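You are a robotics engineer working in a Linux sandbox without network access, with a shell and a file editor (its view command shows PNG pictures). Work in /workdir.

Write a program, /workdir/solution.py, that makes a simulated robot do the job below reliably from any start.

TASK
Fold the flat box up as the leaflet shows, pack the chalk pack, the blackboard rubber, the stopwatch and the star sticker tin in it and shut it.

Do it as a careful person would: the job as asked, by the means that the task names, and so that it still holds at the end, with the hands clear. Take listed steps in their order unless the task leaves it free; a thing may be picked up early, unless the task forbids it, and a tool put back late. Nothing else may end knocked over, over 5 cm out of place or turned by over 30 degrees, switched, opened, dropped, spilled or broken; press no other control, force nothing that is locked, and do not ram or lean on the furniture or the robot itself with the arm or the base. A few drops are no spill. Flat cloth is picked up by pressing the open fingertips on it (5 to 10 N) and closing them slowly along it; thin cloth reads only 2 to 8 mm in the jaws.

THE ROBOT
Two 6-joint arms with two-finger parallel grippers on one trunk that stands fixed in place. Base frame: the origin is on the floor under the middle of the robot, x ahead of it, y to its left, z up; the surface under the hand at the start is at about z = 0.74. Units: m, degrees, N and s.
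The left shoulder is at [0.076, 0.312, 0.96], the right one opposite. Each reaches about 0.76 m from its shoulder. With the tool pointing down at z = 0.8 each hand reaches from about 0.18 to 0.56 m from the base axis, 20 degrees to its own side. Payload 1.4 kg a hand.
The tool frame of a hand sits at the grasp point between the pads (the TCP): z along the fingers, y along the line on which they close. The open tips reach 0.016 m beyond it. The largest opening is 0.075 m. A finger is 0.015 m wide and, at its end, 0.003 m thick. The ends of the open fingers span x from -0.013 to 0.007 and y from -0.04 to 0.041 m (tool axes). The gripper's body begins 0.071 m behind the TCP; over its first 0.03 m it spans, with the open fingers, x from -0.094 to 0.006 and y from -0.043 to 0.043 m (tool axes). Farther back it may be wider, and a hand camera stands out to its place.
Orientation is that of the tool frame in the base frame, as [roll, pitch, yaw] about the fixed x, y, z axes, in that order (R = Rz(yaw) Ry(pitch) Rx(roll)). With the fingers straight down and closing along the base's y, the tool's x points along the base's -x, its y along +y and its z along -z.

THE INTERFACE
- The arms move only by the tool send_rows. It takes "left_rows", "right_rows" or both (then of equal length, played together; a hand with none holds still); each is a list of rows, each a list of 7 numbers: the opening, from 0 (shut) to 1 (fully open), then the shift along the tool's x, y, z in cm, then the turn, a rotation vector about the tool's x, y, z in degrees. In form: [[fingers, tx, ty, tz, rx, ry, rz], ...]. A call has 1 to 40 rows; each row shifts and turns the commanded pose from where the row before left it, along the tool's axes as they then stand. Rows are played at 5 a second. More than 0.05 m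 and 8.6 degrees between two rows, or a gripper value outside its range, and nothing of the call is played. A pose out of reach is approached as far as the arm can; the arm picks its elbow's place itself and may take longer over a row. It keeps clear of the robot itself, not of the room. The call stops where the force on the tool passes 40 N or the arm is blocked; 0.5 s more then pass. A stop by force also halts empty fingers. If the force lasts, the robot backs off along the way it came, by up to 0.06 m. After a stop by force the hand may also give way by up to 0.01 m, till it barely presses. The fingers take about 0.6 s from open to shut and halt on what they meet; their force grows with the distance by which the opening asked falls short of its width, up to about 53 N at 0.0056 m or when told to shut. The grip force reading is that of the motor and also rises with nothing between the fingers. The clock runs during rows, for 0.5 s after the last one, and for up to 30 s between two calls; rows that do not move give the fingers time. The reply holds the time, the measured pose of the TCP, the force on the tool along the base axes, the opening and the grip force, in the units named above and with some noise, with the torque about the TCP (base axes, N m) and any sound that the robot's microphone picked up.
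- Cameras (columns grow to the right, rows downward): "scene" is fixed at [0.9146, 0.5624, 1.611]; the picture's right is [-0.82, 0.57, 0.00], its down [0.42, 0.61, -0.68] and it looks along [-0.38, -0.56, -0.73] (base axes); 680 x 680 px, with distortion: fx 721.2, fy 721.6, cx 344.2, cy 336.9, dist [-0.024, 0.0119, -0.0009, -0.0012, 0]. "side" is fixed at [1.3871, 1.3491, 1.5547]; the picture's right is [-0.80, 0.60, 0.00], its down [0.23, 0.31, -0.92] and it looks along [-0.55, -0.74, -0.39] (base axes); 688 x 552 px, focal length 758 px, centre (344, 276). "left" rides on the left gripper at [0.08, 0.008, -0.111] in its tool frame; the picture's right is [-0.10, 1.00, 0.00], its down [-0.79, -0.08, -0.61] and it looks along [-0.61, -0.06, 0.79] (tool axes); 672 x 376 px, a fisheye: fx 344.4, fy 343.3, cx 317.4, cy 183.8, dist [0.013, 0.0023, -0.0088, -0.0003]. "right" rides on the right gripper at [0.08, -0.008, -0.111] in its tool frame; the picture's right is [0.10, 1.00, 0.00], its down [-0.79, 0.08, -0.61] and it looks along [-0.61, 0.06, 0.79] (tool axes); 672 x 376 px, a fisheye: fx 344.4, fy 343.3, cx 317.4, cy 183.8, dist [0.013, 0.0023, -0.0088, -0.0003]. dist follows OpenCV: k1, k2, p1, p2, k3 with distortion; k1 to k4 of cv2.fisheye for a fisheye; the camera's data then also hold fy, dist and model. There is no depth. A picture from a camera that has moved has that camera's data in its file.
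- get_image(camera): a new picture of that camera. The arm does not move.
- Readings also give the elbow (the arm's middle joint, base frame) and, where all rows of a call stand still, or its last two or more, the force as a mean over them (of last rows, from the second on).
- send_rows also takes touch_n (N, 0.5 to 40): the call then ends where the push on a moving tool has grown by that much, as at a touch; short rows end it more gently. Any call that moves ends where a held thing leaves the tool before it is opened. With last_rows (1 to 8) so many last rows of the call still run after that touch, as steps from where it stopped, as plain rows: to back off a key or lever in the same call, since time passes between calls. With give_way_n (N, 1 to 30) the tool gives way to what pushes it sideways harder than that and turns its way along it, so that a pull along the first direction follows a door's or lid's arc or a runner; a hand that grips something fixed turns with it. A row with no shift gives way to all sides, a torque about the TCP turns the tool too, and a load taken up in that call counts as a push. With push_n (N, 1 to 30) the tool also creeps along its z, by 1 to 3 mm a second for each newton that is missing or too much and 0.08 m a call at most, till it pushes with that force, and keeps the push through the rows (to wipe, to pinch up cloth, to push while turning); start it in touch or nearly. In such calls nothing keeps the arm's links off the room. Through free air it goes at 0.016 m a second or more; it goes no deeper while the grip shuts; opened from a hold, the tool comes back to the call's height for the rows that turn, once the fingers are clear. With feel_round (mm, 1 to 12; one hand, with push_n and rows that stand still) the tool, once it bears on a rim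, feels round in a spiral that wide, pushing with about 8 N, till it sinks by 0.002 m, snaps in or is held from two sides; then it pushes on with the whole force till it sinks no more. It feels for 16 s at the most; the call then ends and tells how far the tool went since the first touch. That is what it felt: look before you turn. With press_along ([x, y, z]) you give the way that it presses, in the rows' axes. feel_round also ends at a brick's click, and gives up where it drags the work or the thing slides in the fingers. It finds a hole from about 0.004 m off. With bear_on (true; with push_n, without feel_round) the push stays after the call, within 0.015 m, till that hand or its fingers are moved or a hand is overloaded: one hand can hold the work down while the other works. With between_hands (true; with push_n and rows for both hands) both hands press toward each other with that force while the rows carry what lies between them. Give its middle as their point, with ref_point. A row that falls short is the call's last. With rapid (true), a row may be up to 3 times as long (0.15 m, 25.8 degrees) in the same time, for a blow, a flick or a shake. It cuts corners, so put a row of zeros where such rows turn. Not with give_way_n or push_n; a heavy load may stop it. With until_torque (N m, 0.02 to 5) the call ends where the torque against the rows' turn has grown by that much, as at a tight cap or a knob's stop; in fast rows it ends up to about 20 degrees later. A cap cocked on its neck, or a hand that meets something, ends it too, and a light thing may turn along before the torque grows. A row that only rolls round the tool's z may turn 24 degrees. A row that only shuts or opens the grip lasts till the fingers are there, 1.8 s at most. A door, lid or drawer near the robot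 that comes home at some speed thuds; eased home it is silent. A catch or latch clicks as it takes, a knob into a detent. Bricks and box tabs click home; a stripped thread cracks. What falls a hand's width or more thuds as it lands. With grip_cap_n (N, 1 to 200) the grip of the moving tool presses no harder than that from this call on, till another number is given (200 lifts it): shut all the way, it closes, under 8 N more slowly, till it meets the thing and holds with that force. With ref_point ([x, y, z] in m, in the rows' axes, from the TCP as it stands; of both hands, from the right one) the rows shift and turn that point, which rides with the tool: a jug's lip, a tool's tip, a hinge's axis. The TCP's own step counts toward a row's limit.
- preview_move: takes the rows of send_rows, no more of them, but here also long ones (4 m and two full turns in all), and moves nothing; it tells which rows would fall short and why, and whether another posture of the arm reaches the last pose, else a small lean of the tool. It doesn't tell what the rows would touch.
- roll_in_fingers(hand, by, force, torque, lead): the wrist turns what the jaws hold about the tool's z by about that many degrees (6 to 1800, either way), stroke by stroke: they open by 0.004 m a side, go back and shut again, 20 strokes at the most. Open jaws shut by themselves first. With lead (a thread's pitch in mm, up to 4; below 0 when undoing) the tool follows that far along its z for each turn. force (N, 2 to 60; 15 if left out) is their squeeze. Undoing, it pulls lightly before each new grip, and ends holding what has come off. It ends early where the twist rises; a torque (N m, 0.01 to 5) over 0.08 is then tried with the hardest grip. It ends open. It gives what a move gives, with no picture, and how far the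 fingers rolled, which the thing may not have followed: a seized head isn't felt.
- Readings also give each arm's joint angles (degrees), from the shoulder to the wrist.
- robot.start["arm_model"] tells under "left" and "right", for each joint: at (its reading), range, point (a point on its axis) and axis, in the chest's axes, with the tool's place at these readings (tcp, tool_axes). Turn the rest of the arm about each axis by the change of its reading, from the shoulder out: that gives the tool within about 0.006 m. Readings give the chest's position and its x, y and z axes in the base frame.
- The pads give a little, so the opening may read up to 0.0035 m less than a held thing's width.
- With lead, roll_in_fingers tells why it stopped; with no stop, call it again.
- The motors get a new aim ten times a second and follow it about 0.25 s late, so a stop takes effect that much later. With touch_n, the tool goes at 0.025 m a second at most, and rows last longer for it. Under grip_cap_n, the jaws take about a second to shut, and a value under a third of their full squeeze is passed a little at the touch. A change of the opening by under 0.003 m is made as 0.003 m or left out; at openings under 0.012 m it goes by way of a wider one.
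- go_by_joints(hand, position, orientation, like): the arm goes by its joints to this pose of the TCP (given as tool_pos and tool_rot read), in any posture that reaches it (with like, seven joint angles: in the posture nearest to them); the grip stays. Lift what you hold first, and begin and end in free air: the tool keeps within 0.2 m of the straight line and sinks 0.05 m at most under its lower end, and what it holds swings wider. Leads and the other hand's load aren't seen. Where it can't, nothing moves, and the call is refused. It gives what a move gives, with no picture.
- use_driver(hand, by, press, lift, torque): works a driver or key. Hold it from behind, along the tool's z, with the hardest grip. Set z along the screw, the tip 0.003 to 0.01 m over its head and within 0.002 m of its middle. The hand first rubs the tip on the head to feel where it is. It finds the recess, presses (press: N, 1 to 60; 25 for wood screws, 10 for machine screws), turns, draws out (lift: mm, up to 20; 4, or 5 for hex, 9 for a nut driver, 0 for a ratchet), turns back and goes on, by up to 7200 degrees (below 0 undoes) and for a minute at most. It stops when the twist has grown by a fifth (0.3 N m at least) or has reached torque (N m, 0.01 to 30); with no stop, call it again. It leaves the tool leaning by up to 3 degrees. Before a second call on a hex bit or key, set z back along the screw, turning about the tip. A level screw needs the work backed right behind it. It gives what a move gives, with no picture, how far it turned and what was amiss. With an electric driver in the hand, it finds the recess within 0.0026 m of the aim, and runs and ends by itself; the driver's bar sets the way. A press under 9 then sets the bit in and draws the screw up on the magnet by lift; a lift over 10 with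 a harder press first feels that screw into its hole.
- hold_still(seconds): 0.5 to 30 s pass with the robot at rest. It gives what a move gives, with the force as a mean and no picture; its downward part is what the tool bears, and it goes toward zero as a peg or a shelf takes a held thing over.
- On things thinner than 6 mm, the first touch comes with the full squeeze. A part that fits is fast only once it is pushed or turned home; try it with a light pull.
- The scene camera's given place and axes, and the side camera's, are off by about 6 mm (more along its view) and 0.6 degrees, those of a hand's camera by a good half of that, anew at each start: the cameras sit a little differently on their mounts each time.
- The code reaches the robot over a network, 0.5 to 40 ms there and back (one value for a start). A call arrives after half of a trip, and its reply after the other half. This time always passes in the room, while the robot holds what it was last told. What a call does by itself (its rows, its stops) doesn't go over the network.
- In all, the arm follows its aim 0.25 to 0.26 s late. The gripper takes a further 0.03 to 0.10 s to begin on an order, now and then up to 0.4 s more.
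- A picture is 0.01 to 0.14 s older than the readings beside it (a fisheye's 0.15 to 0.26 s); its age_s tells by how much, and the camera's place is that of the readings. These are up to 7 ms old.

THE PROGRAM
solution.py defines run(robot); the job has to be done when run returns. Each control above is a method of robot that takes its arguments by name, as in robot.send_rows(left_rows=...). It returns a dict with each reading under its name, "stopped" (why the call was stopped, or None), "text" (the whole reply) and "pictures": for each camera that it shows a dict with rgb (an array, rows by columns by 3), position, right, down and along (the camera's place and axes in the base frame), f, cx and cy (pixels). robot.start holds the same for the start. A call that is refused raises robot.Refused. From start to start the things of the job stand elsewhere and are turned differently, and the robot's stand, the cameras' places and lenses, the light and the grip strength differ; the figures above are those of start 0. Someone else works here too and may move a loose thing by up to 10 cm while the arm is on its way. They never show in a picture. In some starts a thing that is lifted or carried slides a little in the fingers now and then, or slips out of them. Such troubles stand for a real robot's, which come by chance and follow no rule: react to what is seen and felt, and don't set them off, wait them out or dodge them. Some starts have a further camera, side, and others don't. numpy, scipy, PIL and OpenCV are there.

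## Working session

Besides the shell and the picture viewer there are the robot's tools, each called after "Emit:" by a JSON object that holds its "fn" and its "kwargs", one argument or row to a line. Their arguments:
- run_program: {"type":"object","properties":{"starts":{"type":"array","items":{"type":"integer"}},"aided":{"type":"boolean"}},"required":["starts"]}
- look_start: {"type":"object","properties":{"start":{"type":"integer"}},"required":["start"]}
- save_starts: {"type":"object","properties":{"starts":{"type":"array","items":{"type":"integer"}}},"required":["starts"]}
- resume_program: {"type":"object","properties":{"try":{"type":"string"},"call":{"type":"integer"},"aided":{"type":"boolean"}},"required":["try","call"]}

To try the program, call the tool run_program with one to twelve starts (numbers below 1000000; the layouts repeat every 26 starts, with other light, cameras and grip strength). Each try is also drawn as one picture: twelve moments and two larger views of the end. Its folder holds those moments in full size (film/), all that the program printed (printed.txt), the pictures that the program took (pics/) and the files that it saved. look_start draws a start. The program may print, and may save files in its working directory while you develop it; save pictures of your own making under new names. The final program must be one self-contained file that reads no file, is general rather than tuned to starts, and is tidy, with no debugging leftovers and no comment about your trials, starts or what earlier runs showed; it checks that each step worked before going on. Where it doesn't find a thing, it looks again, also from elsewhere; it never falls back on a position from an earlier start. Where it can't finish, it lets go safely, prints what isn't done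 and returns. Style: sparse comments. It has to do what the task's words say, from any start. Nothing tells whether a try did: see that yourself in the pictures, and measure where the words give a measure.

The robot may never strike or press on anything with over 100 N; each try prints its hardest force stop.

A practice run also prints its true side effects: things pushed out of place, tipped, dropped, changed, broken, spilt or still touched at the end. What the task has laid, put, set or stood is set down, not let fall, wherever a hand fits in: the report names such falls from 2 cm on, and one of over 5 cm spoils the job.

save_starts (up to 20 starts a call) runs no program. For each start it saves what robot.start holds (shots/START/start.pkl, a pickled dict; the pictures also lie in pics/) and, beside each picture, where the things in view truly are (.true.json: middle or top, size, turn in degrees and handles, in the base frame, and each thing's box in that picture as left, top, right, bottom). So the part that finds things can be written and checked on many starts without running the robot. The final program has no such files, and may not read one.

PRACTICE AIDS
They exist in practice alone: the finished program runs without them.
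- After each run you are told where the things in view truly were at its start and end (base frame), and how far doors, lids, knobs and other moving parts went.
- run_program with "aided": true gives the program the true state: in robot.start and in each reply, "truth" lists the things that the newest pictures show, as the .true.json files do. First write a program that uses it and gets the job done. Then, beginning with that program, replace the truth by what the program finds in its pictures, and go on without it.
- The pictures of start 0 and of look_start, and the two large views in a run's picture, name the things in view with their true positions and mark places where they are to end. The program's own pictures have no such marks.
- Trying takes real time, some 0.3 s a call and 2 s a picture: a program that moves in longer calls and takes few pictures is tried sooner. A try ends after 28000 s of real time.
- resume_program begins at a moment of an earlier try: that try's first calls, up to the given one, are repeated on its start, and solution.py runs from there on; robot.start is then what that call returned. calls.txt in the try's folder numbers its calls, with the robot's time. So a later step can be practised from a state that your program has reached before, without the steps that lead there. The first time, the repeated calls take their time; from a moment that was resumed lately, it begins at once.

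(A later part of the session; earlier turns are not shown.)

```bash
cd /workdir && ls && wc -l core.py plan.py sight.py job.py fold.py dev2.py x1.py mock2.py steps.py && cat mk.sh && cat core.py
```

```text
a1.py
a2.py
a3.py
cal0.py
cal14.pkl
cal14b.pkl
core.py
dev.py
dev2.py
devbot.py
e1.py
e10.py
e11.py
e12.py
e13.py
e2.py
e3.py
e4.py
e5.py
e6.py
e7.py
e8.py
e9.py
fit0.py
fit1.py
fit14.pkl
fitcol.py
fold.py
job.py
kin0.py
lay.py
lib0.py
lib1.py
mk.sh
mock.py
mock2.py
mos.py
old_core.py
old_plan.py
pics
plan.py
runs
scan1.py
scan2.py
scan3.py
scan4.py
scan5.py
scan6.py
sheet.py
shots
show.py
sight.py
solution.py
st1.py
start0
steps.py
t1.py
t2.py
t3.py
tl.py
v
vt.py
x1.py
   300 core.py
   206 plan.py
   449 sight.py
   226 job.py
   425 fold.py
    87 dev2.py
    10 x1.py
    61 mock2.py
   530 steps.py
  2294 total
#!/bin/bash
cd /workdir; cat core.py plan.py sight.py job.py fold.py $(ls lid.py pack.py 2>/dev/null) dev2.py $1.py > solution.py
import heapq
import re
from itertools import product

import numpy as np
import cv2
from scipy import ndimage
from scipy.optimize import least_squares
from scipy.spatial.transform import Rotation

X, Y, Z = np.eye(3)
MM = 0.001


def turn(axis, degrees):
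    return spin(np.asarray(axis, float) * np.radians(degrees))


def spin(v):
    return cv2.Rodrigues(np.asarray(v, float))[0]


def unspin(R):
    return Rotation.from_matrix(R).as_rotvec()


def unit(v):
    return v / np.linalg.norm(v, axis=-1, keepdims=True)


def heading(degrees):
    return np.array([np.cos(np.radians(degrees)), np.sin(np.radians(degrees)), 0])


def wrap(degrees, period=360):
    return (degrees + period / 2) % period - period / 2


def attitude(camera, lean=0, toward=0):
    """Fingers down, camera side at one azimuth, then the wrist leaning toward another."""
    upright = np.column_stack([heading(camera), heading(camera - 90), -Z])
    return turn(heading(toward + 90), lean) @ upright


# ---------------------------------------------------------------- arm model

LOW = np.radians([-148, -88, 2, -88, 2, -118])
HIGH = np.radians([173, 118, 175, 88, 178, 118])
UPPER, FORE, CRANK = 0.264, np.hypot(0.245, 0.06), np.arctan2(0.06, 0.245)
WRIST = np.array([0.044, 0, 0.1663])
STIFFNESS = np.array([80, 80, 80, 20, 12, 12.0])
BACKLASH = np.radians([0.2, 0.7, 0.5, 0.3, 0.35, 0.35])
TIP = np.array([0, 0, 0.0145])
SPAN = 0.075


def forward(side, q):
    """TCP, tool axes, and a point on and the axis of each joint; side is 1 for the left arm."""
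    q = np.moveaxis(q, -1, 0)[..., None]
    out = X * np.cos(q[0]) - side * Y * np.sin(q[0])
    across = Y * np.cos(q[0]) + side * X * np.sin(q[0])

    def link(pitch):
        return out * np.cos(pitch) - Z * np.sin(pitch)

    base = 0 * out + [0.06, 0.3 * side, 0.96]
    shoulder = base + 0.02 * out
    elbow = shoulder + UPPER * link(q[1] - np.pi / 2)
    knuckle = elbow + FORE * link(q[1] + q[2] - np.pi / 2 - CRANK)
    pitch = q[1] + q[2] + q[3] - np.pi / 2
    ahead, under = link(pitch), link(pitch + np.pi / 2)
    wrist = knuckle + 0.074 * ahead
    z = ahead * np.sin(q[4]) - side * across * np.cos(q[4])
    y = across * np.sin(q[4]) + side * ahead * np.cos(q[4])
    c, s = np.cos(q[5]), -side * np.sin(q[5])
    R = np.stack([c * under + s * y, c * y - s * under, z], -1)
    points = np.stack([base, shoulder, elbow, knuckle, wrist, wrist], -2)
    axes = np.stack([0 * out - side * Z, across, across, across, -side * under, -side * z], -2)
    return wrist + R @ WRIST, R, points, axes


def inverse(side, p, R):
    """Joint angles and the margin in degrees to the nearest limit, for any stack of poses."""
    d = p - R @ WRIST - [0.06, 0.3 * side, 0.96]
    azimuth = np.arctan2(d[..., 1], d[..., 0])
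    out = np.stack([np.cos(azimuth), np.sin(azimuth), 0 * azimuth], -1)
    across = np.stack([-out[..., 1], out[..., 0], 0 * azimuth], -1)
    x, z = R[..., 0], R[..., 2]
    pitch = np.arctan2(-z[..., 2], (z * out).sum(-1))
    r = np.hypot(d[..., 0], d[..., 1]) - 0.02 - 0.074 * np.cos(pitch)
    h = d[..., 2] + 0.074 * np.sin(pitch)
    cosine = (r * r + h * h - UPPER ** 2 - FORE ** 2) / (2 * UPPER * FORE)
    bend = np.arccos(np.clip(cosine, -1, 1))
    lift = np.arctan2(r, h) - np.arctan2(FORE * np.sin(bend), UPPER + FORE * np.cos(bend))
    under = -out * np.sin(pitch)[..., None] - Z * np.cos(pitch)[..., None]
    roll = np.arctan2((np.cross(z, under) * x).sum(-1), (under * x).sum(-1))
    q = np.stack([-side * azimuth, lift, bend + CRANK, pitch + np.pi / 2 - lift - bend - CRANK,
                  np.arccos(np.clip(-side * (z * across).sum(-1), -1, 1)), -side * roll], -1)
    margin = np.degrees(np.minimum(q - LOW, HIGH - q).min(-1))
    stretch = np.where(cosine < 1, np.degrees(bend) - 20, -20 - 200 * (cosine - 1))
    return q, np.minimum(margin, stretch)


def push_torques(side, q, point, force):
    _, _, points, axes = forward(side, q)
    return (np.cross(point[..., None, :] - points, force[..., None, :]) * axes).sum(-1)


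def weight_torques(side, q):
    p, R, points, axes = forward(side, q)
    centres = np.concatenate([(points[..., 1:5, :] + points[..., 2:, :]) / 2, (p + R @ [-0.04, 0, -0.09])[..., None, :]], -2)
    levers = (np.cross(centres[..., None, :, :] - points[..., None, :], -Z) * axes[..., None, :]).sum(-1)
    return np.triu(levers, -1) @ (9.81 * np.array([1.3, 1.0, 0.45, 0.4, 0.8]))


class GiveUp(Exception):
    pass


    """A step was cut short, or things were not as it took them to be."""


class Aim:
    """Where the tool's point `at` is to be, with the opening and the force to push with."""

    def __init__(self, p, R, width=0.0, force=(0, 0, 0), at=TIP):
        self.p, self.R, self.width = np.array(p, float), R, width
        self.force, self.at = np.array(force, float), np.array(at, float)

    @property
    def tcp(self):
        return self.p - self.R @ self.at

    def but(self, by=(0, 0, 0), **changes):
        fields = dict(vars(self), **changes)
        return Aim(**dict(fields, p=fields['p'] + np.asarray(by)))

    def toward(self, goal, step, degrees):
        start = self.tcp + self.R @ goal.at
        w = unspin(self.R.T @ goal.R)
        n = int(np.ceil(max(np.linalg.norm(goal.p - start) / step, np.degrees(np.linalg.norm(w)) / degrees,
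                            np.linalg.norm(goal.force - self.force) / 6, 0.5)))
        return [Aim(start + (goal.p - start) * t, self.R @ spin(w * t), self.width + (goal.width - self.width) * t,
                    self.force + (goal.force - self.force) * t, goal.at) for t in np.arange(1, n + 1) / n]


def camera_pose(picture):
    return np.array(picture['position']), np.column_stack([picture[k] for k in ('right', 'down', 'along')])


class Arm:
    def __init__(self, bot, name):
        self.bot, self.name = bot, name
        self.side = 1 if name == 'left' else -1
        self.busy = False
        self.errors = np.zeros(18)  # joint offsets, the camera's shift and turn, the joints' sag per N m
        self.adopt(self.width)
        picture = bot.reply.get('pictures', {}).get(name)
        if picture:
            (p, R), (position, axes) = self.read_pose(), camera_pose(picture)
            self.mount = R.T @ (position - p), R.T @ axes

    def read(self, key):
        return np.array(self.bot.reply[f'{self.name}_{key}'])

    @property
    def width(self):
        return float(self.read('grip_width'))

    def read_pose(self):
        return self.read('tool_pos'), Rotation.from_euler('xyz', self.read('tool_rot'), degrees=True).as_matrix()

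    def joints(self):
        return inverse(self.side, *self.read_pose())[0]

    def offsets(self, q):
        return self.errors[:6] + self.errors[12:] * weight_torques(self.side, q)

    def pose(self):
        q = self.joints()
        return forward(self.side, q + self.offsets(q))[:2]

    def joints_of(self, camera):
        R = camera[1] @ self.mount[1].T
        return inverse(self.side, camera[0] - R @ self.mount[0], R)[0]

    def mounted(self, errors):
        return self.mount[0] + errors[6:9], spin(errors[9:12]) @ self.mount[1]

    def camera(self, q, errors):
        p, R = forward(self.side, q + errors[:6] + errors[12:] * weight_torques(self.side, q))[:2]
        position, axes = self.mounted(errors)
        return p + R @ position, R @ axes

    def tip(self, at=TIP):
        p, R = self.pose()
        return p + R @ at

    def adopt(self, width):
        """Take the measured pose as the commanded one, as the robot does after a stop."""
        self.q, self.slack, self.bias = self.joints(), np.zeros(6), np.zeros(6)
        self.command = self.read_pose()
        self.aim = Aim(self.tip(), self.pose()[1], width)

    def motor_joints(self, q):
        return q - self.offsets(q - self.errors[:6])

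    def command_for(self, aim):
        true = inverse(self.side, aim.tcp, aim.R)[0]
        q = self.motor_joints(true)
        self.slack = np.clip(self.slack + (q - self.q) / np.radians(0.25), -1, 1)
        self.q, self.aim = q, aim
        torques = push_torques(self.side, true, aim.p, aim.force)
        return forward(self.side, q + self.slack * BACKLASH + self.bias + torques / STIFFNESS)[:2]

    def trace(self, aims, step, degrees):
        path = [self.aim]
        for aim in aims:
            path += path[-1].toward(aim, step, degrees)
        return path[1:]

    def move(self, *aims, **options):
        self.bot.move({self: aims}, **options)

    def follow(self, *aims, stride=2, most=8, **options):
        """Move in short calls, leaning against whatever holds the soft joints back, by up to `most` N."""
        cap = most * np.array([0.5, 0.5, 0.4, 0.25, 0.18, 0.06]) / STIFFNESS
        for i in range(0, len(aims), stride):
            self.move(*aims[i:i + stride], **options)
            self.bias = np.clip(self.bias + 0.7 * (self.q - self.joints()), -cap, cap)

    def relax(self):
        self.bias = np.zeros(6)

    def jump(self, aim):
        q = self.motor_joints(inverse(self.side, aim.tcp, aim.R)[0])
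        p, R = forward(self.side, q)[:2]
        self.bot.call('go_by_joints', hand=self.name, position=p.tolist(),
                      orientation=Rotation.from_matrix(R).as_euler('xyz', degrees=True).tolist(),
                      like=np.insert(np.degrees(q), 2, 0).tolist())
        self.q, self.slack, self.command = q, np.zeros(6), (p, R)
        self.aim = aim.but(width=self.aim.width, force=np.zeros(3))


class Bot:
    def __init__(self, robot):
        self.robot, self.reply = robot, robot.start
        self.left, self.right = Arm(self, 'left'), Arm(self, 'right')

    def call(self, control, **arguments):
        reply = getattr(self.robot, control)(**arguments)
        if 'left_tool_pos' in reply:
            self.reply = reply
        return reply

    def wait(self, seconds):
        while seconds >= 0.5:
            self.call('hold_still', seconds=float(min(seconds, 30)))
            seconds -= 30

    def rows(self, paths):
        """Per row, each arm's numbers and the state that they leave it in."""
        rows = []
        for i in range(max(map(len, paths.values()))):
            goals = {arm: arm.command_for(path[min(i, len(path) - 1)]) for arm, path in paths.items()}
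            steps = {arm: (p - arm.command[0], unspin(arm.command[1].T @ R)) for arm, (p, R) in goals.items()}
            n = int(np.ceil(max(max(np.linalg.norm(d) / 0.048, np.linalg.norm(w) / 0.145, 1) for d, w in steps.values())))
            for _ in range(n):
                rows.append({})
                for arm, (d, w) in steps.items():
                    p, R = arm.command
                    grip = float(np.clip(arm.aim.width / SPAN, 0, 1))
                    arm.command = p + d / n, R @ spin(w / n)
                    rows[-1][arm] = [grip, *(100 * R.T @ d / n).tolist(), *np.degrees(w / n).tolist()], dict(vars(arm))
        return rows

    def move(self, aims, step=0.02, degrees=6, **options):
        """Play the paths together, as far as they are in reach."""
        def named(rows):
            return {f'{arm.name}_rows': [row[arm][0] for row in rows] for arm in aims}

        played = {arm: (None, dict(vars(arm))) for arm in aims}
        rows = self.rows({arm: arm.trace(path, step, degrees) for arm, path in aims.items()})
        for i in range(0, len(rows), 40):
            part = rows[i:i + 40]
            text = self.call('preview_move', **named(part))['text']
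            short = [int(n) for n in re.findall(r'fall short\D*(\d+)', text)]
            part = part[:max(min(short) - 1, 0)] if short else part
            if part:
                played = part[-1]
                stopped = self.call('send_rows', **named(part), **options)['stopped']
                if stopped:
                    for arm in aims:
                        arm.adopt(played[arm][1]['aim'].width)
                    raise Again(stopped)
            if short:
                for arm in aims:
                    vars(arm).update(played[arm][1])
                raise Again(text)
```

```bash
cd /workdir && cat plan.py
```

```text
# ---------------------------------------------------------------- the box

TABLE = 0.74


def _panels():
    panels = {
        'base': (None, None, 0, (-101.5, 101.5, -86.5, 86.5)),
        'front': ('base', -Y, 86.5, (-101.5, 101.5, -135.6, -86.5)),
        'top': ('front', -Y, 135.6, (-98.5, 98.5, -142.4, -135.6)),
        'inner': ('top', -Y, 142.4, (-98.5, 98.5, -190.5, -142.4)),
        'back': ('base', Y, 86.5, (-101.5, 101.5, 86.5, 136.1)),
        'lid': ('back', Y, 136.1, (-97.5, 97.5, 136.1, 298.5)),
        'tuck': ('lid', Y, 298.5, (-92, 92, 298.5, 338.5)),
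    }
    for s, side in ((-1, 'left'), (1, 'right')):
        def span(a, b):
            return tuple(sorted((s * a, s * b)))
        panels[f'{side} side'] = ('base', s * X, 101.5, span(101.5, 150.8) + (-83.2, 83.2))
        panels[f'{side} front ear'] = (f'{side} side', -Y, 83.2, span(104.5, 150) + (-142, -83.2))
        panels[f'{side} back ear'] = (f'{side} side', Y, 83.2, span(104.5, 150) + (83.2, 138))
        panels[f'{side} wing'] = ('lid', s * X, 97.5, span(97.5, 137.8) + (150, 285))
    return panels


PANELS = _panels()  # parent, way out from the crease, the crease's distance, extent in the flat blank (mm)
MID = 1.4


class Box:
    """The blank's pose and its folds. Points are given in mm as they lie in the flat blank."""

    def __init__(self, origin, yaw, angles=None):
        self.origin, self.yaw = np.array(origin, float), yaw
        self.angles = dict(angles or dict.fromkeys(PANELS, 0.0))
        self.R = turn(Z, yaw)
        self.frames = {'base': (self.R, self.origin)}

    def folded(self, angles):
        return Box(self.origin, self.yaw, {**self.angles, **angles})

    def resting_on(self, name):
        """The box tipped over so that this panel lies where it lay in the flat blank."""
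        R, t = self.frame(name)
        box = self.folded({})
        box.frames['base'] = self.R @ R.T @ self.R, self.origin + self.R @ R.T @ (self.origin - t)
        return box

    def frame(self, name):
        if name not in self.frames:
            parent, out, distance, _ = PANELS[name]
            R, t = self.frame(parent)
            crease = (out * distance + MID * Z) * MM
            fold = turn(np.cross(out, Z), self.angles[name])
            self.frames[name] = R @ fold, t + R @ (crease - fold @ crease)
        return self.frames[name]

    def point(self, p, name='base'):
        R, t = self.frame(name)
        return t + np.asarray(p, float) @ R.T * MM

    def local(self, p, name='base'):
        R, t = self.frame(name)
        return (p - t) @ R / MM

    def aim(self, p, R, width=0, force=(0, 0, 0), name='base', at=TIP):
        axes = self.frame(name)[0]
        return Aim(self.point(p, name), axes @ R, width * MM, axes @ np.asarray(force, float), at)

    def distance(self, points, skip=()):
        nearest = np.full(points.shape[:-1], 1e3)
        for name, (_, _, _, (x0, x1, y0, y1)) in PANELS.items():
            if name not in skip and self.frame(name)[0][2, 2] < 0.99:
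                p = self.local(points, name)
                nearest = np.minimum(nearest, np.linalg.norm(p - np.clip(p, [x0, y0, 0], [x1, y1, 3]), axis=-1))
        return nearest * MM


# ---------------------------------------------------------------- room to move

FINGER_BALLS = np.array([[0, 2, 9, 5], [-14, 3, -3, 5], [0, 3, -5, 6], [-27, 5, -16, 7], [-6, 6, -20, 11], [-43, 8, -30, 10],
                         [-12, 12, -40, 14], [-38, 12, -46, 14], [-60, 11, -45, 12], [-76, 11, -58, 16]]) * MM
HAND_BALLS = np.array([[-72, 22, -78, 25], [-72, -22, -78, 25], [-18, 22, -78, 25], [-18, -22, -78, 25],
                       [-44, 0, -120, 33], [85, 0, -122, 22], [40, 0, -115, 14], [-44, 0, -166, 37]]) * MM
RADII = np.r_[FINGER_BALLS[:, 3], FINGER_BALLS[:, 3], HAND_BALLS[:, 3], 0.035, 0.03, 0.045, 0.03, 0.034, 0.038, 0.045]
FINGERS = slice(0, 20)
BEHIND_FINGERS = slice(20, None)
HAND = slice(0, 30)


def arm_balls(side, q, width):
    p, R, joints, axes = forward(side, q)
    finger = FINGER_BALLS[:, :3] + width[..., None, None] / 2 * Y
    hand = np.concatenate([finger, finger * [1, -1, 1], HAND_BALLS[:, :3] + 0 * p[..., None, :]], -2)
    elbow, knuckle, wrist = (joints[..., [j], :] for j in (2, 3, 4))
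    motor = side * axes[..., [4], :]
    links = [wrist + 0.069 * motor, (wrist + knuckle) / 2 + 0.062 * motor]
    links += [knuckle + (elbow - knuckle) * t for t in (0, 0.25, 0.5, 0.75, 1)]
    return np.concatenate([p[..., None, :] + hand @ np.swapaxes(R, -1, -2), *links], -2)


class Sweep:
    """An arm at many aims, as balls. The robot guards itself by the commanded pose, so that one is kept too."""

    def __init__(self, arm, aims):
        p, tcp, R, width, force = (np.array([getattr(aim, name) for aim in aims])
                                   for name in ('p', 'tcp', 'R', 'width', 'force'))
        q, margin = inverse(arm.side, tcp, R)
        commanded = arm.motor_joints(q) + push_torques(arm.side, q, p, force) / STIFFNESS
        self.balls, self.commanded = arm_balls(arm.side, q, width), arm_balls(arm.side, commanded, width)
        x, y, z = np.moveaxis(self.commanded[:, HAND], -1, 0)
        beam = np.hypot(np.maximum(x - 0.164, 0), np.maximum(z - 0.852, 0))
        post = np.hypot(np.maximum(np.hypot(x - 0.06, np.abs(y) - 0.3) - 0.052, 0), np.maximum(z - 0.99, 0))
        body = (np.minimum(beam, post) - RADII[HAND]).min(-1) - 0.005
        table = (self.balls[..., 2] - RADII)[:, BEHIND_FINGERS].min(-1) - TABLE
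        limits = np.degrees(np.minimum(commanded - LOW, HIGH - commanded).min(-1))
        joints = np.min([margin + 8, limits, 152 - np.degrees(commanded[:, 2])], 0) * 0.002
        self.room = np.min([body, table, joints], 0)

    def gap_to(self, other):
        ours = self.commanded.astype(np.float32)
        own_squares, gap = (ours ** 2).sum(-1)[..., None], np.inf
        for theirs in other.commanded.astype(np.float32):
            squares = own_squares + (theirs ** 2).sum(-1) - 2 * ours @ theirs.T
            gap = np.minimum(gap, ((np.sqrt(np.abs(squares)) - RADII.astype(np.float32)).min(-1) - RADII).min(-1))
        return gap

    def gap_from(self, obstacle, part=HAND, **options):
        return (obstacle.distance(self.balls[:, part], **options) - RADII[part]).min(-1)


class Grown:
    def __init__(self, thing, by):
        self.thing, self.by = thing, by

    def distance(self, points):
        return self.thing.distance(points) - self.by


def joint_line(arm, start, goal):
    q0, q1 = (inverse(arm.side, aim.tcp, aim.R)[0] for aim in (start, goal))
    n = int(np.degrees(np.abs(q1 - q0) * [1.4, 1.4, 1.4, 1, 1, 1]).max() / 7) + 1
    p, R = forward(arm.side, q0 + (q1 - q0) * np.linspace(0, 1, n + 1)[:, None])[:2]
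    return [Aim(*pose, goal.width, at=np.zeros(3)) for pose in zip(p, R)]


def parking(arm):
    base = np.array([0.06, 0.3 * arm.side, 0])
    turns = -arm.side * np.array([-25, 5, 35, 60])
    return [Aim(base + reach * heading(a) + 0.93 * Z, attitude(a + 180, 20, a + 180), arm.aim.width)
            for a, reach in zip(turns, (0.31, 0.31, 0.33, 0.38))]


def shortfall(room, tight_start, tight_end):
    """How far a path comes too near to things, allowing for ends that are meant to be near them."""
    need, ramp = np.full(len(room), 0.015), 0.003 * np.arange(len(room)) - 0.004
    if tight_start:
        need = np.minimum(need, room[0] + ramp)
    if tight_end:
        need = np.minimum(need, room[-1] + ramp[::-1])
    return max(0, (need - room).max())


def travel(bot, goals, obstacles):
    """Take one or both hands to their goals through free air; the other one steps aside if it has to."""
    arms = bot.left, bot.right
    stops = [[arm.aim, goals.get(arm, arm.aim)] + parking(arm) for arm in arms]
    for arm, own in zip(arms, stops):
        own += [aim.but(Z * (0.93 - aim.p[2])) for aim in own[:2] if aim.p[2] < 0.9]
        if arm.busy:
            del own[1:]
    still = [[Sweep(arm, [aim]) for aim in own] for arm, own in zip(arms, stops)]
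    lines = {}

    def cost(k, a, b, other):
        if (k, a, b) not in lines:
            line = joint_line(arms[k], stops[k][a], stops[k][b])
            sweep = Sweep(arms[k], line)
            room = np.min([sweep.room + 0.015, sweep.balls[:, FINGERS, 2].min(-1) - TABLE - 0.02]
                          + [sweep.gap_from(thing) for thing in obstacles], 0)
            lines[k, a, b] = line, sweep, room
        line, sweep, room = lines[k, a, b]
        gap = sweep.gap_to(still[1 - k][other])
        begins = a == 0 and (other == 0 or other == 1 and arms[1 - k] not in goals)
        ends = b == 1 and (other == 1 or other == 0 and arms[1 - k] not in goals)
        return 4 + len(line) + 1e4 * max(shortfall(room, a < 2, b < 2), shortfall(gap, begins, ends))

    queue, seen = [(0, (0, 0), [])], set()
    while queue:
        total, state, legs = heapq.heappop(queue)
        if all(at == 1 or arm not in goals for arm, at in zip(arms, state)):
            break
        if state not in seen:
            seen.add(state)
            for k in (0, 1):
                for b in range(1, len(stops[k])):
                    after = (b, state[1]) if k == 0 else (state[0], b)
                    if after not in seen:
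                        heapq.heappush(queue, (total + cost(k, state[k], b, state[1 - k]), after, legs + [(k, state[k], b)]))
    if total > 220:
        raise Again('no free way for the arms')
    for k, a, b in legs:
        arms[k].move(*lines[k, a, b][0][1:], step=0.045, degrees=8)
        arms[k].aim = stops[k][b].but(force=np.zeros(3))
```

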